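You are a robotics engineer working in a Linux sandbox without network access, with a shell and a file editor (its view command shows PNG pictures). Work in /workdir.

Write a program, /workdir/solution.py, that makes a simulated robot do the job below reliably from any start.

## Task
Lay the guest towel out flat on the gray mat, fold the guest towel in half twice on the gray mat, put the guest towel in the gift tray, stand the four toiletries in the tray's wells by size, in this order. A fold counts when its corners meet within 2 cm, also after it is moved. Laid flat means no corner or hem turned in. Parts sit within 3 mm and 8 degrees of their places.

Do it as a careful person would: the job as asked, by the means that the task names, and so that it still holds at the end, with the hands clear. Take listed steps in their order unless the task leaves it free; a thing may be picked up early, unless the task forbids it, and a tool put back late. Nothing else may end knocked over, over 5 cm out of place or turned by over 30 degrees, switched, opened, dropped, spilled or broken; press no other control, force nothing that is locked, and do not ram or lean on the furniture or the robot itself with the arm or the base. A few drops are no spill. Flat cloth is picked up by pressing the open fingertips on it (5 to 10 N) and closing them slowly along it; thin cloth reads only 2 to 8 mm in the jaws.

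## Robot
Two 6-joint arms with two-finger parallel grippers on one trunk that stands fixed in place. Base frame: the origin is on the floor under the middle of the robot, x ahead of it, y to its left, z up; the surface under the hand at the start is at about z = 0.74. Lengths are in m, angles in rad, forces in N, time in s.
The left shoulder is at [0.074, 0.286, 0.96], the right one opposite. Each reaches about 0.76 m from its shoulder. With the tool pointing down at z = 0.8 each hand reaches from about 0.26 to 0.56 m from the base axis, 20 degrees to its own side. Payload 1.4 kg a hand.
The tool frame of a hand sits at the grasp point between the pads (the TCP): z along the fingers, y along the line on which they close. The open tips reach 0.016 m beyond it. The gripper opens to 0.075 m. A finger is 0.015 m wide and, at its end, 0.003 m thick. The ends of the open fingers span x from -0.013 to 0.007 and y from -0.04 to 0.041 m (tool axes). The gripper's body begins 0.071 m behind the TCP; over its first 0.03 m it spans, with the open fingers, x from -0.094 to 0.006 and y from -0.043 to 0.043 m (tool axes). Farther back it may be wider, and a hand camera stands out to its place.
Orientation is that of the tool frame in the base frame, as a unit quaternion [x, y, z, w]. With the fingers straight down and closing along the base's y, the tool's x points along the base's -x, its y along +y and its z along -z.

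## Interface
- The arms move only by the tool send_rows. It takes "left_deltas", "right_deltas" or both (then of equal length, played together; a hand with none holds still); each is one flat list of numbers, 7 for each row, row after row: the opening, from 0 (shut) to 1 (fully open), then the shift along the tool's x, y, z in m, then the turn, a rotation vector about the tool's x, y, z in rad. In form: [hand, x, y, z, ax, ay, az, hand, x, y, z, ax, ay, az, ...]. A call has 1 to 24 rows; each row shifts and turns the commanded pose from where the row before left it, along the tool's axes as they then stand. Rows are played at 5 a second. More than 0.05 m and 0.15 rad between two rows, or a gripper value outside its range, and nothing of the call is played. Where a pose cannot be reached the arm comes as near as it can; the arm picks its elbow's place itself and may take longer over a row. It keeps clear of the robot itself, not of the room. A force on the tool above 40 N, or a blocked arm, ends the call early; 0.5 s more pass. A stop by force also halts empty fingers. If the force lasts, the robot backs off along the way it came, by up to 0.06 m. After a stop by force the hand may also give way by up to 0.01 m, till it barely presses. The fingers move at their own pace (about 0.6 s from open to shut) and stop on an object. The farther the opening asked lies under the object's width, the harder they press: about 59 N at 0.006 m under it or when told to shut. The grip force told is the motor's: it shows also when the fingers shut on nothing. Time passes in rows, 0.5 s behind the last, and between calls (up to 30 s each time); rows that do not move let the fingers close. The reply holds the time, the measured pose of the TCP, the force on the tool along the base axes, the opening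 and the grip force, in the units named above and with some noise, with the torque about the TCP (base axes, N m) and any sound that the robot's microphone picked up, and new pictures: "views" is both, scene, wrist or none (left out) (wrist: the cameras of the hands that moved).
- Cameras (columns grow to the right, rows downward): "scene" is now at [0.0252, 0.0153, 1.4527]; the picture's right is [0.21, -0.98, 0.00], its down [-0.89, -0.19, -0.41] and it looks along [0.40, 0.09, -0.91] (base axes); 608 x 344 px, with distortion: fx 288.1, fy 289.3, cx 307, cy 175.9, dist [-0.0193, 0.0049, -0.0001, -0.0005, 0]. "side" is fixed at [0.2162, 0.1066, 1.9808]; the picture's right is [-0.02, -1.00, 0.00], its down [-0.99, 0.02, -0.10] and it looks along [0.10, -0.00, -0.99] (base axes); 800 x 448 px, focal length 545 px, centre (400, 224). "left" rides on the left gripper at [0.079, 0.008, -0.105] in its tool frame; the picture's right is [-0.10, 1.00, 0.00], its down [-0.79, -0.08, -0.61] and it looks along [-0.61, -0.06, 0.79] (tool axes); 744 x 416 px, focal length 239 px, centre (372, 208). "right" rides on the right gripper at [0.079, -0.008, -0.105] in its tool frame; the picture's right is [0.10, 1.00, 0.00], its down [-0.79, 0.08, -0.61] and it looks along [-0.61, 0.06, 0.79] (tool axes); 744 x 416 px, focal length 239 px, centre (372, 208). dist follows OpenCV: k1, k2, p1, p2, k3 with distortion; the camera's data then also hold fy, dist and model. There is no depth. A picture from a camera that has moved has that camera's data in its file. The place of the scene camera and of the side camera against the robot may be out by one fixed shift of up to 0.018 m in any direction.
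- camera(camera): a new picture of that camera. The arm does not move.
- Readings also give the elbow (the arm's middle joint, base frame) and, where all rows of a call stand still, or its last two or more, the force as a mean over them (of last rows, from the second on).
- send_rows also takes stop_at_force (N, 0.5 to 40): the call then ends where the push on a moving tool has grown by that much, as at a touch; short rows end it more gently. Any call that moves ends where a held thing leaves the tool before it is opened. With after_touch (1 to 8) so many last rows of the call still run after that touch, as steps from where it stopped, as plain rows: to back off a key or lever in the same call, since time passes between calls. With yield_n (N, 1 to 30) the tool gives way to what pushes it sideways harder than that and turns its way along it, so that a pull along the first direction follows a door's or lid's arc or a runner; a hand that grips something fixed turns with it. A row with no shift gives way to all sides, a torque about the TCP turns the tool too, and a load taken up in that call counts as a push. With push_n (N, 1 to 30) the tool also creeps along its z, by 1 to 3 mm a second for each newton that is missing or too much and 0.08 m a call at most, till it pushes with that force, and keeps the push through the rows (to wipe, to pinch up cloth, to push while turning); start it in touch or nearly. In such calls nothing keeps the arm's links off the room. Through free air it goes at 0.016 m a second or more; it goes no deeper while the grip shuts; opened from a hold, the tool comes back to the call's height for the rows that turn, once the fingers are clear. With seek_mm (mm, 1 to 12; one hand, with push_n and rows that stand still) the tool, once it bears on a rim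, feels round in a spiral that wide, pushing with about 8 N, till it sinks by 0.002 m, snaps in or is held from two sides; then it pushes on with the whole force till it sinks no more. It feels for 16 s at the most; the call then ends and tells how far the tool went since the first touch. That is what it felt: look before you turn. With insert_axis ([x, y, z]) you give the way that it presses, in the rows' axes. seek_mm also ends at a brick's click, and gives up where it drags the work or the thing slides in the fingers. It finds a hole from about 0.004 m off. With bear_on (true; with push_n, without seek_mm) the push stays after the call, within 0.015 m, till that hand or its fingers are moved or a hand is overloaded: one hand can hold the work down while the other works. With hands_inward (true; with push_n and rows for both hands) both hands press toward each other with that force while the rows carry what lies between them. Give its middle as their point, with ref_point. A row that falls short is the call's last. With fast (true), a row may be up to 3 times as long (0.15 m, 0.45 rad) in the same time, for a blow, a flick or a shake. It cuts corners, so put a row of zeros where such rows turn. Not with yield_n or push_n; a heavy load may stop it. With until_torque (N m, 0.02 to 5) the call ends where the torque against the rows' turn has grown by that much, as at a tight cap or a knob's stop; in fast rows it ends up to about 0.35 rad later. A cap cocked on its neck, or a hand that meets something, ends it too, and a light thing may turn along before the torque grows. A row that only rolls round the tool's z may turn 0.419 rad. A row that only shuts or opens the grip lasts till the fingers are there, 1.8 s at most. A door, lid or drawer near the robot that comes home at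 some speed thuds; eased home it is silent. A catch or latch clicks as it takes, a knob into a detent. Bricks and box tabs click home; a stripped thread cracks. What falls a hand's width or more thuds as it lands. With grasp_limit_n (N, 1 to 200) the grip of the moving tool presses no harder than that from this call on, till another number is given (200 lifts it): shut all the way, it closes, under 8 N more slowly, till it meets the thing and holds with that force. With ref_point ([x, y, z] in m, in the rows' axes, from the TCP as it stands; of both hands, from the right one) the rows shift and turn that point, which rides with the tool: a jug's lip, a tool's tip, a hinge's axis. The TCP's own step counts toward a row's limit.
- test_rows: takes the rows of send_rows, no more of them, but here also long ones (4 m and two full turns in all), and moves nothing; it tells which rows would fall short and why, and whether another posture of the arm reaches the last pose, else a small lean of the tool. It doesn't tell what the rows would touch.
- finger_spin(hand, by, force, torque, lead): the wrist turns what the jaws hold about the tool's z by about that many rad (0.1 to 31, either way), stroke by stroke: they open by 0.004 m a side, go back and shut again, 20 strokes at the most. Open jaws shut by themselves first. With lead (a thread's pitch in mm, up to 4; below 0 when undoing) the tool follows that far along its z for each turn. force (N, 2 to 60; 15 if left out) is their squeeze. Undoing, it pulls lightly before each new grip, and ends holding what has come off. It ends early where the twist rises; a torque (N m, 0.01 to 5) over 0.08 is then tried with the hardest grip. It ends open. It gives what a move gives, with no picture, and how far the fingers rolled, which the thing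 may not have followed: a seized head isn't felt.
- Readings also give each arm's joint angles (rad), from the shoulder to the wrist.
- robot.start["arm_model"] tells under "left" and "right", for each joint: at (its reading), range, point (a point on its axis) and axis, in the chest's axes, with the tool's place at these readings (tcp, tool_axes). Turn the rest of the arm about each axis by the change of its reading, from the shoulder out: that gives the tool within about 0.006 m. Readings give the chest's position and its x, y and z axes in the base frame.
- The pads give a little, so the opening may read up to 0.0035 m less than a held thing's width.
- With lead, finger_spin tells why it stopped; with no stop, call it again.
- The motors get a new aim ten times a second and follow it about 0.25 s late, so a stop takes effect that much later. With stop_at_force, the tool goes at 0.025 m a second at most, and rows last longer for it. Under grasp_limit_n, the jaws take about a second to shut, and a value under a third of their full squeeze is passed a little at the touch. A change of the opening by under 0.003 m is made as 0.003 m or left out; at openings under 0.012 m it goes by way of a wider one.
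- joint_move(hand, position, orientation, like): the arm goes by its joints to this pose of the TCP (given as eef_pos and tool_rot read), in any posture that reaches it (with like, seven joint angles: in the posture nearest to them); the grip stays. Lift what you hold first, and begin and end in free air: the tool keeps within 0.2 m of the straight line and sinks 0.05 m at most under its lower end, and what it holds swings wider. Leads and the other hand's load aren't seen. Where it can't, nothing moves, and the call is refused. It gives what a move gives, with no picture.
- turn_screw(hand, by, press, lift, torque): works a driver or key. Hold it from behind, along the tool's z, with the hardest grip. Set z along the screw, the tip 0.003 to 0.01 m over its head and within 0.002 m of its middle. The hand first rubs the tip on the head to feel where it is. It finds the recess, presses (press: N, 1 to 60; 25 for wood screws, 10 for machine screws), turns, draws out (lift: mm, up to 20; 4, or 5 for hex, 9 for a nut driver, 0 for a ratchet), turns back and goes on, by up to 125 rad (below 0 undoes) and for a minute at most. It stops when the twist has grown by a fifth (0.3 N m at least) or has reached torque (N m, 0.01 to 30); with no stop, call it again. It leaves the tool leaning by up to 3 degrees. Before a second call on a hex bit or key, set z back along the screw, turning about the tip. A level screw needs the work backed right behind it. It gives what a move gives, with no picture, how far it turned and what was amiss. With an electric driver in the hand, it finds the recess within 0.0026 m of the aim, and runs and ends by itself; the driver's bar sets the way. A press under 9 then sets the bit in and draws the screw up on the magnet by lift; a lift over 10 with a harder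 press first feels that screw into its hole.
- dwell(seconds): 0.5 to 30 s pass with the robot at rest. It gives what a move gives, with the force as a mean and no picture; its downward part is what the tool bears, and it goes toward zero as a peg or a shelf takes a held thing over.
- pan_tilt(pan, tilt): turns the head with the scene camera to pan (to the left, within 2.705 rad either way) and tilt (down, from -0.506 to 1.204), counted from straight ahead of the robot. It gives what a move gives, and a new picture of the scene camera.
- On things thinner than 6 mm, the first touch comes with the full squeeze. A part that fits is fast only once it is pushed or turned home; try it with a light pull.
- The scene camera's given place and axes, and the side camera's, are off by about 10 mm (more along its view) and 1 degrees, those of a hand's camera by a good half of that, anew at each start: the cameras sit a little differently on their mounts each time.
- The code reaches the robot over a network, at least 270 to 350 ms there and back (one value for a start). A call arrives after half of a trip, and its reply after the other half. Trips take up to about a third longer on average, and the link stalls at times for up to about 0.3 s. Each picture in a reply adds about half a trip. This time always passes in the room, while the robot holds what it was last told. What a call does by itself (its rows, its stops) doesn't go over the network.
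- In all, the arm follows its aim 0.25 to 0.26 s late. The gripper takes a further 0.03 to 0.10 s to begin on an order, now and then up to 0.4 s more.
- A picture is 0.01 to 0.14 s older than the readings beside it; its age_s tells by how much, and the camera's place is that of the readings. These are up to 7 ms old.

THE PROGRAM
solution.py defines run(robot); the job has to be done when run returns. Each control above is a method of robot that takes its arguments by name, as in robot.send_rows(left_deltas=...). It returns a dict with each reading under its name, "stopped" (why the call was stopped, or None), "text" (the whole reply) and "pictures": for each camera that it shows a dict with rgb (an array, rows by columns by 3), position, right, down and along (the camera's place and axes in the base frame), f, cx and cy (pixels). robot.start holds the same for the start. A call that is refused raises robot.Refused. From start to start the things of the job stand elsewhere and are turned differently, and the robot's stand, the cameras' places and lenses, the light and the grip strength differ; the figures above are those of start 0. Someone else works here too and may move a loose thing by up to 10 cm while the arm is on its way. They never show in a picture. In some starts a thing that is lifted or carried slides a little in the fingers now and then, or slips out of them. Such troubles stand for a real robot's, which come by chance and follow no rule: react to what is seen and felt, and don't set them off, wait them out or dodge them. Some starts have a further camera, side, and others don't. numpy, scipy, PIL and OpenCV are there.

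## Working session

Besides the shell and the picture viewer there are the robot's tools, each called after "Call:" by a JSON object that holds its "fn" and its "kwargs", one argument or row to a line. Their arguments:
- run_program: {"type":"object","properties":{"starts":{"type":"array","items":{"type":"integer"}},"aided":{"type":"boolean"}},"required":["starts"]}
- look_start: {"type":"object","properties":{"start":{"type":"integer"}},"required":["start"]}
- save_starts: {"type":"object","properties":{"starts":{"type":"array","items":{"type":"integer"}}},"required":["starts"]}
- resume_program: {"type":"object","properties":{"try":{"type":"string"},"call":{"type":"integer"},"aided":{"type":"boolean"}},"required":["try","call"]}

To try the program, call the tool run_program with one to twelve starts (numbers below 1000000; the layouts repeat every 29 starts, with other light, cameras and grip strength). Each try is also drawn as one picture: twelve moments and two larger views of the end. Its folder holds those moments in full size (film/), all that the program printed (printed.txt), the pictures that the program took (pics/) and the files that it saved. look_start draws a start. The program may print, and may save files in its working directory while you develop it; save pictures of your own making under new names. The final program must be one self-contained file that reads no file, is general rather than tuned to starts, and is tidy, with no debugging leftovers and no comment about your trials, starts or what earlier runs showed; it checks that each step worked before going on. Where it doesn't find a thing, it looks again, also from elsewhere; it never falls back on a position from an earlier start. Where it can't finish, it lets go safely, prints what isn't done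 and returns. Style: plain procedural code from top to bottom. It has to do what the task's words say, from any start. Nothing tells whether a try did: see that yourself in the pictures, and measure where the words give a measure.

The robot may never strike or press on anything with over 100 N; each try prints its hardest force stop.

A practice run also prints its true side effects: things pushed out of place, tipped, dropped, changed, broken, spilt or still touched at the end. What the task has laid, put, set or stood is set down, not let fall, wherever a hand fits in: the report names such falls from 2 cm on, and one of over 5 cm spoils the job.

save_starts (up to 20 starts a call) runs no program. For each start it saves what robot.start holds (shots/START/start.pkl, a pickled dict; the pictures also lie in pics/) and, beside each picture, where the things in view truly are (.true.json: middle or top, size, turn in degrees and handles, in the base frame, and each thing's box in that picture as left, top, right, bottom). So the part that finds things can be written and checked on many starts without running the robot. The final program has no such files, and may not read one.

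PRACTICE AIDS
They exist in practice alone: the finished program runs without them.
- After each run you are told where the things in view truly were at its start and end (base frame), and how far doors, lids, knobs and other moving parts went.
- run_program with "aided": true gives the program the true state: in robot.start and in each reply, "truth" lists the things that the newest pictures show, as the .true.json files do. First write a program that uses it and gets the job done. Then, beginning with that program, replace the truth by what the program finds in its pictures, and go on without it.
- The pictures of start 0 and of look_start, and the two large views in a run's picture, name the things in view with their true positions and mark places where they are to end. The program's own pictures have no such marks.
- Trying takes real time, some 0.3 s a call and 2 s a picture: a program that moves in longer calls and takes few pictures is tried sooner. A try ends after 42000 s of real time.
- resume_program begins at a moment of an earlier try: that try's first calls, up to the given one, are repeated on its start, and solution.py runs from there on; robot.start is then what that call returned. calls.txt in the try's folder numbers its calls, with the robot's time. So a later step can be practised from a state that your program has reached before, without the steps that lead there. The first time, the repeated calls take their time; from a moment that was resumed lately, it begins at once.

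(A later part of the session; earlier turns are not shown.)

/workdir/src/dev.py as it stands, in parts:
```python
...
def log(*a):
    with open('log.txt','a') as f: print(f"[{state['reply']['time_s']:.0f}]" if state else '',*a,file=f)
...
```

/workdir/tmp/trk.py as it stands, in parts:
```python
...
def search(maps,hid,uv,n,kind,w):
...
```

View /workdir/tmp/a.png

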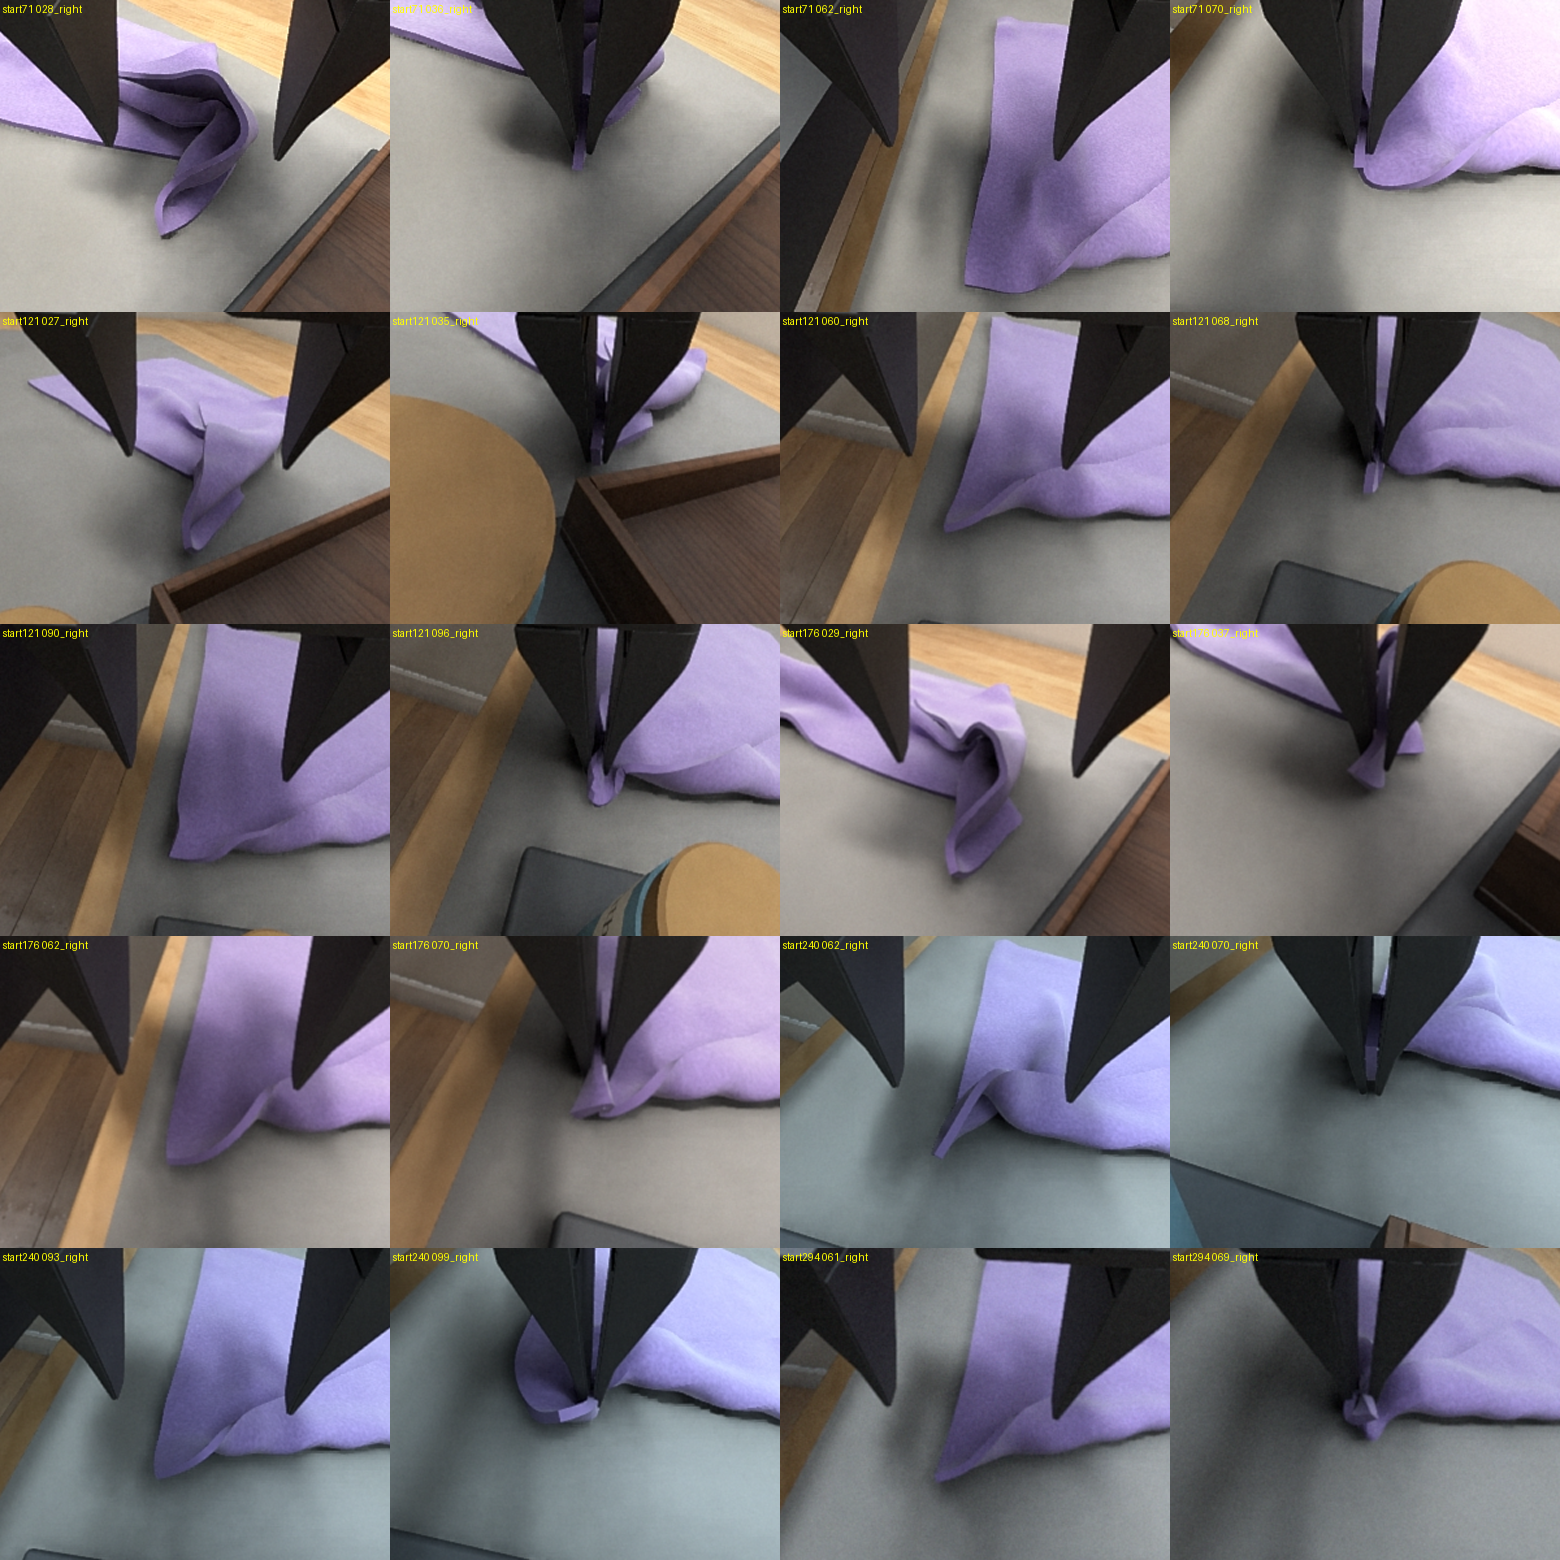

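```bash
cd /workdir; grep -B3 "MISS" runs/018_start{220,108}/log.txt | cut -c1-260; cat > tmp/t13.py <<'E'
import sys,re,glob,numpy as np
R=[]
for f in glob.glob('runs/01[78]_start*/log.txt'):
    L=open(f).read().split('\n')
    for i,l in enumerate(L):
        if re.match(r'\[\d+\] down',l):
            h=l.split()[2]; g=lambda s:(np.array(eval(re.search(r' [lr] (\[.*?\])',s).group(1))),np.array(eval(re.search(r'F(\[.*?\])',s).group(1))))
            try:(p,F0),(q,F1),(p2,F2)=g(L[i-1]),g(L[i+1]),g(L[i+2])
            except: continue
            tilt=float(re.findall(r'\[([^\]]*)\]',l)[2].split()[2])
            R.append((np.hypot(p[0]-0.06,p[1]-(0.3 if h=='left' else -0.3)),F0[2],F1[2],F2[2],(q[2]-p[2])*1000,tilt))
R=np.array(R)
for a,b in ((0,.22),(.22,.25),(.25,.3),(.3,.35),(.35,.45),(.45,.53),(.53,.7)):
    m=(R[:,0]>a)&(R[:,0]<=b); print(a,b,m.sum(),'F0',np.percentile(R[m,1],[10,50,90]).round(0),'F1',np.percentile(R[m,2],[10,50,90]).round(0),'F2',np.percentile(R[m,3],[10,50,90]).round(0),'dz',np.percentile(R[m,4],[10,50,90]).round(1))
E
python3 tmp/t13.py; for r in 22 71 121 173 176 294 339; do echo == $r; awk '/FLAT/{f=1} f' runs/018_start$r/log.txt | grep -E "hover|far|over TOW|pinned|fold1|fold2 T|lifted4|hung4|moved|tray" | sed 's/ open .*//; s/TOWEL//; s/0\././g; s/, / /g' | cut -c1-120; done
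```

```text
runs/018_start220/log.txt-  #35 t=74.2 real=318 send_rows {'left_deltas': 24} l [0.4379, 0.4543, 1.1179] F[6.0, 4.9, 4.0] w0.0029 g56.1  ['NOTE left hand out of reach, approached as far as the arm can: row 1 (row 1: joint 4 at its end (1 is at the shoulder); s
runs/018_start220/log.txt-  #36 t=75.3 real=323 send_rows {'left_deltas': 24} l [0.4368, 0.4557, 1.1164] F[4.1, 2.8, 0.8] w0.0029 g56.5  ['NOTE left hand out of reach, approached as far as the arm can: row 1 (row 1: joint 4 at its end (1 is at the shoulder); s
runs/018_start220/log.txt-  #37 t=76.5 real=329 send_rows {'left_deltas': 24} l [0.4366, 0.4563, 1.1164] F[-0.2, 0.3, -3.7] w0.0029 g56.5  ['NOTE left hand out of reach, approached as far as the arm can: row 1 (row 1: joint 4 at its end (1 is at the shoulder);
runs/018_start220/log.txt:[76] MISS
--
runs/018_start220/log.txt-  #55 t=109.6 real=494 send_rows {'left_deltas': 24} l [0.3923, 0.5133, 1.1256] F[-4.9, -2.7, -6.3] w0.0022 g55.8  ['NOTE left hand out of reach, approached as far as the arm can: row 1 (row 1: joint 4 at its end (1 is at the shoulder
runs/018_start220/log.txt-  #56 t=110.9 real=499 send_rows {'left_deltas': 24} l [0.3932, 0.5164, 1.1256] F[2.7, 2.2, 2.5] w0.0022 g56.0  ['NOTE left hand out of reach, approached as far as the arm can: row 1 (row 1: joint 4 at its end (1 is at the shoulder); 
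runs/018_start220/log.txt-  #57 t=112.0 real=504 send_rows {'left_deltas': 24} l [0.3954, 0.5184, 1.1288] F[-7.3, -3.2, -9.2] w0.0022 g55.9  ['NOTE left hand out of reach, approached as far as the arm can: row 1 (row 1: joint 4 at its end (1 is at the shoulder
runs/018_start220/log.txt:[112] MISS
--
runs/018_start220/log.txt-[134] closed left [ 0.007  -0.0044 -0.0009] 0.0063 [-3.0, 3.3, 10.6]
runs/018_start220/log.txt-[134] anchor [0.3808 0.1197 0.2057] 0.0 [0.2057 0.     0.    ]
runs/018_start220/log.txt-  #69 t=136.5 real=627 send_rows {'left_deltas': 24} l [0.3194, 0.4108, 0.8188] F[0.3, -0.4, -0.4] w0.0 g29.1 stopped in row 5 (left hand): the held thing left the tool; the commanded pose is now the   []
runs/018_start220/log.txt:[136] MISS
--
runs/018_start108/log.txt-  #60 t=128.5 real=594 send_rows {'left_deltas': 24} l [0.3983, 0.5549, 1.1124] F[-6.5, -7.0, -7.4] w0.0025 g56.0  ['NOTE left hand out of reach, approached as far as the arm can: row 1 (row 1: joint 4 at its end (1 is at the shoulder
runs/018_start108/log.txt-  #61 t=129.5 real=599 send_rows {'left_deltas': 24} l [0.3972, 0.5552, 1.111] F[-2.2, -1.5, -2.0] w0.0025 g56.1  ['NOTE left hand out of reach, approached as far as the arm can: row 1 (row 1: joint 4 at its end (1 is at the shoulder)
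runs/018_start108/log.txt-  #62 t=130.5 real=604 send_rows {'left_deltas': 24} l [0.396, 0.5541, 1.1082] F[6.0, 9.0, 7.2] w0.0025 g55.7  ['NOTE left hand out of reach, approached as far as the arm can: row 1 (row 1: joint 4 at its end (1 is at the shoulder); s
runs/018_start108/log.txt:[130] MISS
0 0.22 2 F0 [ 6. 10. 14.] F1 [10. 21. 32.] F2 [ 2.  7. 11.] dz [-3.2 -2.3 -1.4]
0.22 0.25 5 F0 [ 0.  9. 13.] F1 [14. 28. 31.] F2 [ 5. 12. 19.] dz [-1.8 -0.9 -0.2]
0.25 0.3 33 F0 [ 8. 11. 14.] F1 [ 5. 19. 25.] F2 [ 6. 11. 17.] dz [-1.8 -0.5  0.8]
0.3 0.35 30 F0 [ 8. 10. 12.] F1 [ 4. 12. 21.] F2 [ 6.  8. 13.] dz [-2.2 -0.   2.1]
0.35 0.45 36 F0 [ 8. 10. 11.] F1 [ 3. 13. 17.] F2 [ 5.  8. 12.] dz [-1.8  0.6  1.9]
0.45 0.53 18 F0 [ 9. 10. 11.] F1 [ 3. 10. 14.] F2 [ 4.  8. 10.] dz [-1.7 -0.4  1.1]
0.53 0.7 20 F0 [ 9. 10. 12.] F1 [ 5.  9. 14.] F2 [ 3.  7. 10.] dz [-1.5 -0.2  1.5]
== 22
[181] hover  [[.424 .47 .743] [.337 .454 .828] [.339 .096 .839] [.417 .097 .743]]
[181] far right [.4087 .0976] [.4092 .0965] [.417 .097]
[181] far left [.4026 .458 ] [.4122 .469 ] [.424 .47 ]
[183] hover  [[.428 .473 .743] [.38 .475 .792] [.37 .113 .805] [.416 .098 .743]]
[183] far right [.4092 .0965] [.4113 .0954] [.416 .098]
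[183] far left [.4122 .469 ] [.4161 .4745] [.428 .473]
[190] over  [[.451 .476 .743] [.411 .475 .759] [.395 .111 .772] [.42 .099 .743]]
[192] pinned  [[.452 .476 .743] [.414 .476 .751] [.396 .111 .765] [.422 .1 .743]]
[200] fold1  [[.455 .483 .743] [.461 .485 .755] [.433 .12 .758] [.422 .106 .743]]
[224] hover2  [[.458 .478 .743] [.464 .482 .756] [.459 .456 .813] [.438 .453 .801]]
[228] over  [[.463 .486 .743] [.469 .489 .757] [.457 .458 .785] [.436 .46 .773]]
[230] pinned  [[.464 .486 .743] [.469 .489 .757] [.46 .46 .775] [.439 .462 .764]]
[238] fold2  [[.464 .483 .743] [.469 .487 .756] [.46 .498 .755] [.455 .479 .763]]
[256] lifted4  [[.444 .338 .976] [.454 .337 .984] [.44 .33 .985] [.437 .325 1.007]]
[263] hung4  [[.454 -.099 .938] [.449 -.102 .947] [.44 -.093 .942] [.424 -.081 .955]]
[271] over  [[.615 -.103 .802] [.606 -.107 .811] [.599 -.098 .804] [.582 -.086 .815]]
[273] pinned  [[.62 -.106 .799] [.611 -.11 .808] [.603 -.101 .801] [.587 -.088 .813]]
[282] moved  [[.653 -.124 .786] [.654 -.127 .795] [.667 -.101 .799] [.643 -.101 .802]]
[282] tray [[.039 .122]
== 71
[191] hover  [[.41 .505 .743] [.337 .487 .83] [.347 .127 .837] [.432 .132 .743]]
[191] far right [.4142 .1254] [.4255 .1262] [.432 .132]
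[191] far left [.4028 .4947] [.4019 .5013] [.41  .505]
[193] hover  [[.416 .511 .743] [.372 .507 .792] [.386 .146 .799] [.429 .136 .743]]
[193] far right [.4255 .1262] [.4247 .1284] [.429 .136]
[193] far left [.4019 .5013] [.4075 .5094] [.416 .511]
[200] over  [[.429 .506 .747] [.392 .511 .761] [.405 .149 .777] [.435 .139 .743]]
[202] pinned  [[.427 .507 .748] [.394 .512 .753] [.406 .149 .764] [.437 .142 .743]]
[210] fold1  [[.424 .517 .743] [.419 .522 .754] [.443 .161 .75] [.434 .149 .743]]
[233] hover2  [[.423 .515 .743] [.417 .518 .755] [.422 .497 .809] [.404 .48 .805]]
[238] over  [[.427 .526 .743] [.422 .53 .755] [.416 .511 .789] [.399 .485 .78]]
[240] pinned  [[.427 .526 .744] [.422 .53 .755] [.416 .514 .783] [.399 .486 .772]]
[248] fold2  [[.43 .524 .743] [.426 .528 .754] [.416 .551 .748] [.411 .542 .765]]
== 121
[240] hover  [[.407 .542 .744] [.332 .523 .828] [.326 .171 .825] [.406 .171 .743]]
[240] far right [.4026 .162 ] [.4052 .1707] [.406 .171]
[240] far left [.4082 .5352] [.407 .544] [.407 .542]
[242] hover  [[.41 .548 .744] [.365 .543 .792] [.359 .191 .789] [.404 .174 .743]]
[242] far right [.4052 .1707] [.4062 .172 ] [.404 .174]
[242] far left [.407 .544] [.4104 .5512] [.41  .548]
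[248] over  [[.436 .551 .744] [.387 .548 .759] [.384 .19 .761] [.405 .177 .743]]
[250] pinned  [[.437 .553 .744] [.39 .55 .752] [.387 .193 .756] [.406 .178 .743]]
[258] fold1  [[.44 .558 .743] [.437 .562 .757] [.414 .194 .753] [.404 .182 .743]]
== 173
[175] hover  [[.344 .243 .837] [.414 .238 .743] [.402 .613 .745] [.329 .591 .84]]
[175] far right [.4191 .2365] None [.414 .238]
[175] far left [.3985 .6027] [.4022 .6132] [.402 .613]
[177] hover  [[.373 .27 .814] [.415 .239 .743] [.403 .615 .745] [.363 .618 .805]]
[177] far right [.4108 .2408] None [.415 .239]
[177] far left [.4022 .6132] [.4055 .6149] [.403 .615]
[184] over  [[.392 .263 .771] [.425 .241 .743] [.41 .614 .744] [.384 .615 .773]]
[186] pinned  [[.394 .264 .763] [.426 .242 .743] [.41 .614 .744] [.388 .617 .765]]
[195] fold1  [[.46 .279 .747] [.428 .247 .743] [.405 .622 .744] [.396 .636 .755]]
[218] hover2  [[.416 .595 .795] [.38 .568 .777] [.403 .628 .744] [.393 .641 .755]]
[223] over  [[.409 .604 .771] [.368 .585 .769] [.405 .646 .744] [.395 .659 .754]]
[225] pinned  [[.413 .61 .768] [.372 .591 .766] [.41 .652 .744] [.4 .665 .752]]
[234] fold2  [[.403 .67 .747] [.371 .651 .79] [.414 .646 .744] [.405 .659 .745]]
[252] lifted4  [[.431 .527 .988] [.403 .505 1.008] [.469 .508 .844] [.425 .533 .973]]
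[258] hung4  [[.531 -.048 .935] [.498 -.053 .96] [.553 -.065 .781] [.527 -.043 .919]]
[266] over  [[.561 .089 .802] [.524 .083 .819] [.567 -.02 .779] [.558 .099 .776]]
[268] pinned  [[.561 .096 .792] [.524 .088 .81] [.568 -.018 .779] [.556 .104 .766]]
[276] moved  [[.564 .121 .761] [.535 .127 .773] [.567 -.02 .779] [.56 .104 .758]]
[276] tray [[-.0916 -.1125]
== 176
[186] hover  [[.402 .515 .745] [.334 .502 .826] [.328 .145 .83] [.402 .141 .743]]
[186] far right [.4058 .1389] [.3999 .139 ] [.402 .141]
[186] far left [.4063 .514 ] [.3971 .5185] [.402 .515]
[189] hover  [[.402 .516 .745] [.36 .516 .791] [.362 .159 .791] [.402 .141 .743]]
[189] far right [.3999 .139 ] [.3985 .136 ] [.402 .141]
[189] far left [.3971 .5185] [.3985 .5186] [.402 .516]
[195] over  [[.409 .517 .745] [.381 .516 .759] [.38 .155 .765] [.406 .143 .743]]
[197] pinned  [[.409 .517 .745] [.383 .517 .749] [.382 .156 .758] [.406 .145 .743]]
[205] fold1  [[.406 .524 .743] [.41 .526 .76] [.427 .159 .75] [.405 .147 .743]]
[227] hover2  [[.411 .515 .743] [.414 .517 .76] [.419 .501 .815] [.39 .49 .789]]
[232] over  [[.419 .525 .743] [.423 .527 .759] [.419 .499 .793] [.39 .5 .765]]
[234] pinned  [[.419 .525 .743] [.426 .527 .752] [.42 .5 .784] [.39 .501 .757]]
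[242] fold2  [[.421 .519 .743] [.428 .522 .752] [.421 .537 .753] [.399 .529 .776]]
== 294
[240] hover  [[.409 .558 .744] [.334 .526 .829] [.349 .171 .824] [.441 .187 .743]]
[240] far right [.4181 .1765] [.4325 .186 ] [.441 .187]
[240] far left [.4014 .5435] [.4033 .5572] [.409 .558]
[242] hover  [[.415 .564 .744] [.369 .555 .792] [.388 .196 .787] [.439 .191 .743]]
[242] far right [.4325 .186 ] [.4346 .1872] [.439 .191]
[242] far left [.4033 .5572] [.4099 .5652] [.415 .564]
[249] over  [[.441 .567 .745] [.393 .559 .759] [.415 .197 .76] [.452 .194 .743]]
[251] pinned  [[.444 .568 .746] [.394 .559 .752] [.419 .198 .756] [.454 .195 .743]]
[259] fold1  [[.447 .571 .743] [.438 .571 .756] [.442 .201 .756] [.453 .197 .743]]
== 339
[184] hover  [[.447 .489 .744] [.373 .47 .826] [.356 .112 .837] [.44 .116 .743]]
[184] far right [.4337 .106 ] [.4363 .1147] [.44  .116]
[184] far left [.4422 .4797] [.4426 .4899] [.447 .489]
[186] hover  [[.451 .491 .744] [.409 .491 .79] [.392 .132 .799] [.44 .117 .743]]
[186] far right [.4363 .1147] [.4374 .1136] [.44  .117]
[186] far left [.4426 .4899] [.4461 .4941] [.451 .491]
[192] over  [[.473 .493 .746] [.43 .495 .757] [.416 .132 .769] [.441 .12 .743]]
[194] pinned  [[.473 .492 .745] [.433 .494 .75] [.416 .132 .763] [.442 .122 .743]]
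[202] fold1  [[.468 .498 .743] [.455 .504 .761] [.465 .139 .755] [.441 .124 .743]]
[223] hover2  [[.47 .498 .744] [.459 .504 .76] [.457 .48 .809] [.429 .45 .782]]
[228] over  [[.484 .507 .744] [.474 .514 .76] [.459 .486 .791] [.425 .469 .765]]
[229] pinned  [[.486 .508 .743] [.476 .515 .759] [.461 .491 .785] [.425 .473 .762]]
[238] fold2  [[.49 .5 .743] [.481 .509 .757] [.469 .523 .756] [.455 .505 .77]]
[255] lifted4  [[.496 .344 .855] [.459 .353 .968] [.446 .359 .991] [.435 .351 .99]]
[261] hung4  [[.41 -.109 .79] [.417 -.089 .912] [.41 -.08 .93] [.4 -.067 .928]]
[268] over  [[.48 -.11 .775] [.584 -.091 .774] [.568 -.083 .794] [.56 -.07 .795]]
[270] pinned  [[.482 -.109 .774] [.591 -.092 .771] [.573 -.086 .792] [.566 -.073 .793]]
  #136 t=279.8 real=1483 send_rows {'left_deltas': 4 'views': 'wrist'} l [.5862 -.0299 .842] F[.7 -1.9 -4.2] w.0634 g.0 
[284] moved  [[.483 -.109 .774] [.597 -.095 .761] [.603 -.087 .764] [.586 -.081 .776]]
[284] tray [[ .049 -.018]
```

```bash
cd /workdir; ls; wc -l src/*.py; cat tools/build.sh; cat src/a_base.py
```

```text
__pycache__
pics
runs
shots
solution.py
src
start0
tmp
tools
  138 src/a_base.py
  113 src/b_move.py
  229 src/c_see.py
  148 src/d_survey.py
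   64 src/dev.py
   88 src/e_tray.py
  124 src/f_hand.py
  120 src/g_towel.py
  307 src/h_cloth.py
  107 src/i_fold.py
  107 src/x2.py
   63 src/x3.py
   69 src/x4.py
   21 src/x5.py
   33 src/x6.py
   33 src/x7.py
   25 src/xp.py
 1789 total
#!/bin/bash
cd /workdir; cat $(for n in "$@"; do echo src/$n.py; done) > solution.py; python -m py_compile solution.py && wc -l solution.py
import re

import numpy as np
import cv2
from scipy import ndimage
from scipy.spatial import cKDTree
from scipy.spatial.transform import Rotation

HANDS = ("left", "right")
SIDE = {"left": 1.0, "right": -1.0}
UP = np.array([0.0, 0.0, 1.0])
JAW = 0.075
TIP = 0.016
TABLE = 0.74

state = {}


def unit(v):
    v = np.asarray(v, float)
    return v / np.maximum(np.linalg.norm(v, axis=-1, keepdims=True), 1e-12)


def length(v):
    return np.linalg.norm(v, axis=-1)


def turn(vector):
    return cv2.Rodrigues(np.asarray(vector, float))[0]


def turn_vector(matrix):
    return Rotation.from_matrix(matrix).as_rotvec()


def wrap(angle, period=2 * np.pi):
    return (angle + period / 2) % period - period / 2


def heading(v):
    return float(np.arctan2(v[1], v[0]))


def ray(angle):
    return np.stack([np.cos(angle), np.sin(angle)], -1)


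def left_of(v):
    return np.asarray(v)[..., 1::-1] * [-1, 1]


def at(xy, z):
    xy = np.asarray(xy, float)[..., :2]
    return np.concatenate([xy, np.zeros_like(xy[..., :1]) + np.asarray(z)[..., None]], -1)


# ---------------------------------------------------------------- the arms

LOW = np.array([-2.58, -1.535, 0.035, -1.535, 0.035, -2.059])
HIGH = np.array([3.02, 2.059, 3.054, 1.535, 3.106, 2.059])
UPPER_ARM, FOREARM, CROOK = 0.264, np.hypot(0.245, 0.06), np.arctan2(0.06, 0.245)
WRIST = np.array([-0.044, 0.0, -0.1664])


def arm_base(hand):
    return np.array([0.06, 0.3 * SIDE[hand]])


def bearing(hand, p):
    return heading(np.asarray(p)[:2] - arm_base(hand))


def tool_axes(yaw, tilt=0.0, toward=0.0):
    """Fingers down, turned by yaw, then leaned so that they point toward a heading."""
    lean = turn(np.array([np.sin(toward), -np.cos(toward), 0.0]) * tilt)
    return lean @ turn(UP * yaw) @ np.diag([-1.0, 1.0, -1.0])


def joint_angles(hand, p, R):
    """Joint angles for tool poses (any leading shape), and the arm's spare length."""
    wrist = p + R @ WRIST
    d = wrist[..., :2] - arm_base(hand)
    azimuth = np.arctan2(d[..., 1], d[..., 0])
    out = at(ray(azimuth), 0.0)
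    across = at(left_of(out), 0.0)
    z = R[..., 2]
    pitch = np.arctan2((z * out).sum(-1), z[..., 2]) % (2 * np.pi)
    hinge = out * np.cos(pitch)[..., None] - UP * np.sin(pitch)[..., None]
    swing = np.arcsin(np.clip((z * across).sum(-1), -1, 1))
    roll = np.arctan2(-(hinge * R[..., 1]).sum(-1), (hinge * R[..., 0]).sum(-1))
    r = length(d) - 0.02 - 0.074 * np.sin(pitch)
    h = wrist[..., 2] - 0.96 - 0.074 * np.cos(pitch)
    span = np.hypot(r, h)
    bend = np.arccos(np.clip((span ** 2 - UPPER_ARM ** 2 - FOREARM ** 2) / (2 * UPPER_ARM * FOREARM), -1, 1))
    shoulder = np.arctan2(r, h) - np.arctan2(FOREARM * np.sin(bend), UPPER_ARM + FOREARM * np.cos(bend))
    elbow = bend + CROOK
    s = SIDE[hand]
    q = np.stack([-s * azimuth, shoulder, elbow, pitch - shoulder - elbow, np.pi / 2 + s * swing, -s * roll], -1)
    return q, UPPER_ARM + FOREARM - span


def reach_margin(hand, p, R):
    """How far inside its limits the arm is at these poses, in rad; below zero is out of reach."""
    q, spare = joint_angles(hand, p, R)
    return np.minimum(np.minimum(q - LOW, HIGH - q).min(-1), spare * 10)


def joint_lines(hand, p, R):
    """Each joint's axis, a point on it, and the lever at which the hand's weight bends it."""
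    q = joint_angles(hand, p, R)[0]
    out = at(ray(-SIDE[hand] * q[0]), 0.0)
    across = at(left_of(out), 0.0)
    pitches = np.array([np.pi / 2, q[1], q[1] + q[2] - CROOK, q[1:4].sum(), q[1:4].sum() + np.pi / 2])
    links = np.outer(np.sin(pitches), out) + np.outer(np.cos(pitches), UP)
    points = at(arm_base(hand), 0.96) + np.cumsum(links * [[0.02], [UPPER_ARM], [FOREARM], [0.074], [0]], 0)
    points = np.vstack([at(arm_base(hand), 0.96), points])
    levers = (points[5] + 0.05 * R[:, 2] - points) @ out * [0, 1, 1, 1, 0, 0]
    return [UP, across, across, across, links[4], R[:, 2]], points, levers


def true_pose(hand, p, R, error=None, lines=None):
    """Where the tool really is at a reading; error holds six joint offsets, a sag and a shift."""
    error = state["error"][hand] if error is None else error
    axes, points, levers = lines or joint_lines(hand, p, R)
    for k in range(5, -1, -1):
        bent = turn(axes[k] * (error[k] + error[6] * levers[k]))
        p, R = points[k] + bent @ (p - points[k]), bent @ R
    return p + error[7:10], R


def reading_for(hand, p, R):
    """The reading at which the tool really is at this pose."""
    read_p, read_R = p, R
    for _ in range(4):
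        got_p, got_R = true_pose(hand, read_p, read_R)
        read_p, read_R = read_p + p - got_p, turn(turn_vector(R @ got_R.T)) @ read_R
    return read_p, read_R
```

```bash
cd /workdir; cat src/b_move.py src/c_see.py
```

```text
# ---------------------------------------------------------------- moving

def reading(hand, reply=None):
    reply = reply or state["reply"]
    return np.array(reply[hand + "_eef_pos"]), Rotation.from_quat(reply[hand + "_tool_rot"]).as_matrix()


def measured(hand):
    return true_pose(hand, *reading(hand))


def fingertip(hand):
    p, R = measured(hand)
    return p + R[:, 2] * TIP


def grip_width(hand):
    return state["reply"][hand + "_grip_width"]


def begin(robot):
    state.clear()
    state.update(robot=robot, reply=robot.start, head=np.zeros(6), cast={}, solids={})
    state["error"] = {h: np.zeros(13) for h in HANDS}
    state["mount"] = {h: np.zeros(3) for h in HANDS}
    state["sent"] = {h: reading(h) for h in HANDS}
    state["aim"] = {h: reading(h) for h in HANDS}
    state["jaw"] = {h: min(grip_width(h), JAW) for h in HANDS}


def step(p=None, R=None, jaw=None, rows=1):
    """One leg of a path; what is left out stays as it was."""
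    return p, R, jaw, rows


def move(paths, speed=0.045, views=None, **options):
    """Play paths of equally many legs, one for each hand that moves; speed is in m a row.

    Returns whether they were played to their end."""
    fast = speed > 0.045
    spin = 0.33 if fast else 0.125
    poses = {h: [(*state["aim"][h], state["jaw"][h])] for h in paths}
    for legs in zip(*paths.values()):
        ends, count = {}, 1
        for hand, (p, R, jaw, rows) in zip(paths, legs):
            p0, R0, jaw0 = poses[hand][-1]
            shift = np.zeros(3) if p is None else np.asarray(p, float) - p0
            twist = np.zeros(3) if R is None else turn_vector(R0.T @ R)
            ends[hand] = shift, twist, 0.0 if jaw is None else jaw - jaw0
            count = max(count, rows, int(np.ceil(max(length(shift) / speed, length(twist) / spin) - 1e-6)))
        for hand, (shift, twist, widen) in ends.items():
            p0, R0, jaw0 = poses[hand][-1]
            poses[hand] += [(p0 + shift * t, R0 @ turn(twist * t), jaw0 + widen * t)
                            for t in np.arange(1, count + 1) / count]
    total, first, misses = len(next(iter(poses.values()))) - 1, 0, 0
    while first < total:
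        last = min(first + 24, total)
        call, sent = dict(options), {}
        for hand, track in poses.items():
            rows, sent[hand] = [], [state["sent"][hand]]
            for before, (p, R, jaw) in zip(track[first:last], track[first + 1:last + 1]):
                p0, R0 = sent[hand][-1]
                still = length(p - before[0]) < 1e-9 and np.abs(R - before[1]).max() < 1e-9
                p1, R1 = (p0, R0) if still else reading_for(hand, p, R)
                shift, twist = R0.T @ (p1 - p0), turn_vector(R0.T @ R1) * (not still)
                scale = 1 / max(1, length(shift) / (0.149 if fast else 0.0495), length(twist) / (0.44 if fast else 0.148))
                rows += [np.clip(jaw / JAW, 0, 1), *shift * scale, *twist * scale]
                sent[hand].append((p0 + R0 @ shift * scale, R0 @ turn(twist * scale)))
            call[hand + "_deltas"] = [float(v) for v in rows]
        if fast:
            call["fast"] = True
        if views and last == total:
            call["views"] = views
        reply = state["reply"] = state["robot"].send_rows(**call)
        short = {h: int(row) for h, row in re.findall(r"(left|right) hand out of reach.*?row (\d+)", reply["text"])}
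        played = min(short.values(), default=last - first)
        for hand, track in poses.items():
            state["sent"][hand] = sent[hand][played]
            state["aim"][hand], state["jaw"][hand] = track[first + played][:2], track[first + played][2]
            p, R = reading(hand)
            astray = length(p - sent[hand][played][0]) > (0.05 if state["jaw"][hand] == 0 else 0.03)
            if reply["stopped"] or hand in short or "push_n" in options or astray:
                row = np.argmin([length(q - p) + 0.1 * length(turn_vector(R.T @ Q)) - 1e-6 * k
                                 for k, (q, Q) in enumerate(sent[hand])])
                state["sent"][hand] = p, R if hand in short or reply["stopped"] else sent[hand][row][1]
                state["aim"][hand] = true_pose(hand, *state["sent"][hand])
                if reply["stopped"]:
                    state["jaw"][hand] = track[first + max(row, 1)][2]
        first, misses = first + max(played, 1), misses + bool(short)
        if reply["stopped"] or misses > 8:
            return False
    return all(length(state["aim"][h][0] - track[-1][0]) < 0.015 for h, track in poses.items()) or not short


def settle(goals, within=0.0015, tries=3, views=None):
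    """Lead the soft arms onto their goals (position and axes) by aiming past them."""
    for attempt in range(tries):
        paths = {}
        for hand, (p, R) in goals.items():
            now_p, now_R = measured(hand)
            twist = turn_vector(R @ now_R.T)
            if length(p - now_p) > within or length(twist) > 0.02:
                aim_p, aim_R = state["aim"][hand]
                shift = (p - now_p) * min(1.0, 0.02 / max(length(p - now_p), 1e-9))
                twist *= min(0.7, 0.06 / max(length(twist), 1e-9))
                paths[hand] = [step(aim_p + shift, turn(twist) @ aim_R)]
        if not paths:
            break
        move(paths)
    if views:
        move({hand: [step()] for hand in goals}, views=views)


# ---------------------------------------------------------------- cameras

LIGHT, WARM, TRAY = range(3)
FINGER = np.array([[0.007, 0, 0.016], [-0.007, 0, 0.016], [0.007, 0.003, 0.016], [-0.007, 0.003, 0.016],
                   [0.003, 0.009, -0.007], [0.014, 0, -0.066], [0.01, 0.024, -0.066],
                   [-0.06, 0, -0.058], [-0.05, 0.024, -0.066]])
NEAR_TIP = np.array([0.007, 0.0, 0.015])


def picture(name, reply=None):
    """A picture with its camera's data, as the robot tells them."""
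    reply = reply or state["reply"]
    shown = reply["pictures"][name]
    view = dict(name=name, rgb=shown["rgb"], dist=shown.get("dist"),
                f=np.array([shown["f"], shown.get("fy", shown["f"])]), c=np.array([shown["cx"], shown["cy"]]) - 0.5)
    p, R = np.array(shown["position"], float), np.column_stack([shown["right"], shown["down"], shown["along"]])
    if name in HANDS:
        tool_p, tool_R = view["reading"] = reading(name, reply)
        view.update(lines=joint_lines(name, tool_p, tool_R), jaw=reply[name + "_grip_width"])
        p, R = tool_R.T @ (p - tool_p), tool_R.T @ R
    view["told"] = p, R
    return placed(view)


def placed(view, error=None):
    """The picture with its camera put where it really is."""
    name, (p, R) = view["name"], view["told"]
    if name not in HANDS:
        error = state["head"] if error is None else error
        return {**view, "p": p + error[3:], "R": turn(error[:3]) @ R}
    error = state["error"][name] if error is None else error
    tool_p, tool_R = true_pose(name, *view["reading"], error, view["lines"])
    askew = turn(error[10:])
    p = NEAR_TIP + askew @ (p + state["mount"][name] - NEAR_TIP)
    return {**view, "p": tool_p + tool_R @ p, "R": tool_R @ askew @ R, "tool": (tool_p, tool_R)}


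def nudged(view, change):
    """The picture with its camera, and its hand, turned about the camera and shifted."""
    askew = turn(change[:3])
    moved = {**view, "p": view["p"] + change[3:], "R": askew @ view["R"]}
    if "tool" in view:
        moved["tool"] = moved["p"] + askew @ (view["tool"][0] - view["p"]), askew @ view["tool"][1]
    return moved


def look(name):
    """A new picture, with its colours worked out."""
    state["reply"] = {**state["reply"], **state["robot"].camera(camera=name)}
    return seen(name)


def seen(name, reply=None):
    return with_colours(picture(name, reply))


def distort(view, xy):
    if view["dist"] is None:
        return xy
    k1, k2, p1, p2, k3 = view["dist"]
    x, y = xy[..., 0], xy[..., 1]
    r = np.minimum(x * x + y * y, 4.0)
    gain = 1 + r * (k1 + r * (k2 + r * k3))
    return np.stack([x * gain + 2 * p1 * x * y + p2 * (r + 2 * x * x),
                     y * gain + 2 * p2 * x * y + p1 * (r + 2 * y * y)], -1)


def project(view, points):
    local = (np.asarray(points) - view["p"]) @ view["R"]
    return distort(view, local[..., :2] / np.maximum(local[..., 2:], 1e-3)) * view["f"] + view["c"]


def rays(view, pixels):
    shown = (np.asarray(pixels, float) - view["c"]) / view["f"]
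    xy = shown
    for _ in range(4):
        xy = xy + shown - distort(view, xy)
    return np.concatenate([xy, np.ones_like(xy[..., :1])], -1) @ view["R"].T


def on_level(view, pixels, z):
    d = rays(view, pixels)
    return view["p"] + d * (z - view["p"][2]) / np.minimum(d[..., 2:], -1e-3)


def sample(image, pixels, outside=0.0):
    """The image's values at these pixels (any leading shape)."""
    return ndimage.map_coordinates(image, [pixels[..., 1], pixels[..., 0]], output=np.float32, order=1, cval=outside)


def covered(view, points):
    """The pixels that the hull of these points covers."""
    mask = np.zeros(view["rgb"].shape[:2], np.uint8)
    pixels = np.round(np.clip(project(view, points), -5000, 5000)).astype(np.int32)
    cv2.fillConvexPoly(mask, cv2.convexHull(pixels.reshape(-1, 2)), 1)
    return mask > 0


def grown(mask, pixels):
    disc = cv2.getStructuringElement(cv2.MORPH_ELLIPSE, (2 * abs(pixels) + 1,) * 2)
    return (cv2.dilate if pixels > 0 else cv2.erode)(mask.astype(np.uint8), disc) > 0


def finger_points(jaw, side):
    return (FINGER + [0, jaw / 2, 0]) * [1, side, 1]


def ramp(value, low, high):
    return np.clip((value - low) / (high - low), 0, 1)


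def with_colours(view):
    """Add lightness, red and yellow tint (zero on the mat), and what the camera's own hand hides."""
    level = np.log(cv2.GaussianBlur(view["rgb"].astype(np.float32), (0, 0), 0.7) + 6)
    light, red, yellow = level.mean(2), level[..., 0] - level[..., 1], level[..., 1] - level[..., 2]
    gray = (np.hypot(red, yellow) < 0.17) & (light >= np.median(light))
    guess = (np.median(red[gray]), np.median(yellow[gray])) if gray.any() else (0.0, 0.0)
    cast = state["cast"].get(view["name"], guess)
    red, yellow = red - cast[0], yellow - cast[1]
    hidden = np.zeros(light.shape, bool)
    if view["name"] in HANDS:
        p, R = view["tool"]
        body = np.array([[0.006, y, z] for y in (-0.05, 0.05) for z in (-0.058, -0.11)])
        for part in (finger_points(view["jaw"], 1), finger_points(view["jaw"], -1), body):
            hidden |= covered(view, p + part @ R.T)
        hidden = grown(hidden, 4)
    brown = ramp(red, 0.06, 0.16) * ramp(1.1 * red - yellow, -0.02, 0.06) * ramp(yellow, -0.02, 0.04)
    maps = [light, 1.5 * np.clip(yellow, 0, 0.6), cv2.GaussianBlur(brown, (0, 0), 0.7)]
    return {**view, "light": light, "red": red, "yellow": yellow, "cast": cast, "hidden": hidden, "maps": maps}


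def fingertip_pixels(rgb):
    value = cv2.GaussianBlur(rgb.astype(np.float32), (0, 0), 0.7).max(2)
    tips = []
    for x0, x1 in ((255, 365), (380, 490)):
        part = value[130:260, x0:x1]
        dark, light = np.percentile(part, [8, 80])
        labels, _ = ndimage.label(part < dark + min(0.45 * (light - dark), 35))
        foot = labels[-1][labels[-1] > 0]
        if not len(foot):
            return None
        ys, xs = np.nonzero(labels == np.bincount(foot).argmax())
        if ys.min() < 4:
            return None
        x = xs[ys <= ys.min() + 2].mean()
        line = ys.min() + np.linspace(-4, 4, 81)
        column = ndimage.map_coordinates(part, [line, np.full(81, x)], order=1)
        tips.append((x + x0, line[np.argmax(column < (column[0] + column[-1]) / 2)] + 130))
    return np.array(tips)


def mount_error(view):
    """How far a hand camera sits off its told place, as the open fingertips show it, or None."""
    pixels = fingertip_pixels(view["rgb"])
    if pixels is None:
        return None
    p, R = view["told"]
    d = rays({**view, "R": R}, pixels)
    span = np.array([0.0, view["jaw"] + 0.0032, 0.0])
    depth = np.linalg.lstsq(np.column_stack([-d[0], d[1]]), span, rcond=None)[0]
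    error = NEAR_TIP - p - depth @ d / 2
    return error if length(depth[1] * d[1] - depth[0] * d[0] - span) < 0.002 and length(error) < 0.035 else None


# ---------------------------------------------------------------- fitting outlines

def edge(points, tangents, falling, channel, shown=True):
    """Points of an outline; the picture's channel falls across it toward `falling`."""
    rows = np.zeros((len(points), 11))
    rows[:, :3], rows[:, 3:6], rows[:, 6:9], rows[:, 9], rows[:, 10] = points, tangents, falling, channel, shown
    return rows


def straight_edge(a, b, falling, channel, shown=True, count=24):
    return edge(a + np.outer(np.linspace(0.03, 0.97, count), b - a), unit(b - a), falling, channel, shown)


def find_edges(view, rows, window):
    """Look across an outline for the picture's edges: pixels, normals, offsets, trust and whether in view."""
    pixels = project(view, rows[:, :3])
    normals = unit(left_of(project(view, rows[:, :3] + 1e-3 * rows[:, 3:6]) - pixels))
    normals *= np.sign(((project(view, rows[:, :3] + 1e-3 * rows[:, 6:9]) - pixels) * normals).sum(1))[:, None]
    along = np.arange(-window - 3, window + 3.1, 0.5)
    track = pixels[:, None] + normals[:, None] * along[:, None]
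    blocked = sample(view["hidden"], track, 1.0) > 0
    profile = np.zeros(blocked.shape, np.float32)
    for channel in np.unique(rows[:, 9]).astype(int):
        profile[rows[:, 9] == channel] = sample(view["maps"][channel], track[rows[:, 9] == channel])
    blur = 1.5 + window / 8
    fall = -2.5 * blur * ndimage.gaussian_filter1d(profile, blur, axis=1, order=1)
    fall[ndimage.maximum_filter1d(blocked, int(5 * blur), axis=1)] = 0
    score = np.minimum(fall, 0.5 + 0.1 * fall) * np.exp(-0.7 * (along / window) ** 2)
    score[(fall < np.roll(fall, 1, 1)) | (fall < np.roll(fall, -1, 1))] = -1
    best = np.argmax(score[:, 4:-4], 1) + 4
    before, peak, after = (fall[np.arange(len(rows)), best + k] for k in (-1, 0, 1))
    offsets = along[best] + np.clip(0.25 * (before - after) / np.minimum(before - 2 * peak + after, -1e-6), -1, 1)
    in_view = rows[:, 10] * ~blocked[:, len(along) // 2] * ((rows[:, :3] - view["p"]) @ view["R"][:, 2] > 0.03)
    return pixels, normals, offsets, ramp(peak, 0.08, 0.3) * in_view, in_view


def fit_outlines(sights, x, spread, windows, centre=None):
    """Fit parameters to pictures. A sight is (outline, indices it depends on); outline(x) gives (view, edge rows).

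    Returns the parameters, and for each sight how many points are in view and how many lie on an edge."""
    x = np.array(x, float)
    centre = x.copy() if centre is None else centre
    for window in windows:
        slopes, offsets, trust, counts = [], [], [], []
        for outline, used in sights:
            view, rows = outline(x)
            pixels, normals, offset, weight, in_view = find_edges(view, rows, window)
            slope = np.zeros((len(rows), len(x)))
            for k in used:
                near_view, near_rows = outline(x + 1e-5 * (np.arange(len(x)) == k))
                slope[:, k] = ((project(near_view, near_rows[:, :3]) - pixels) * normals).sum(1) / 1e-5
            slopes.append(slope * (weight > 0)[:, None])
            offsets.append(offset)
            trust.append(weight)
            counts.append((in_view.sum(), (weight * (np.abs(offset) < 1.5)).sum()))
        J, offset, weight = np.vstack(slopes), np.concatenate(offsets), np.concatenate(trust)
        prior = np.diag((max(window / 2, 1.5) / np.asarray(spread)) ** 2)
        change = np.zeros(len(x))
        for scale in (1.0, 0.6, 0.4, 0.3):
            w = weight / (1 + ((offset - J @ change) / (scale * window)) ** 2) ** 2
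            change = np.linalg.solve(J.T @ (J * w[:, None]) + prior, J.T @ (w * offset) - prior @ (x - centre))
        x += change
    return x, np.array(counts)
```

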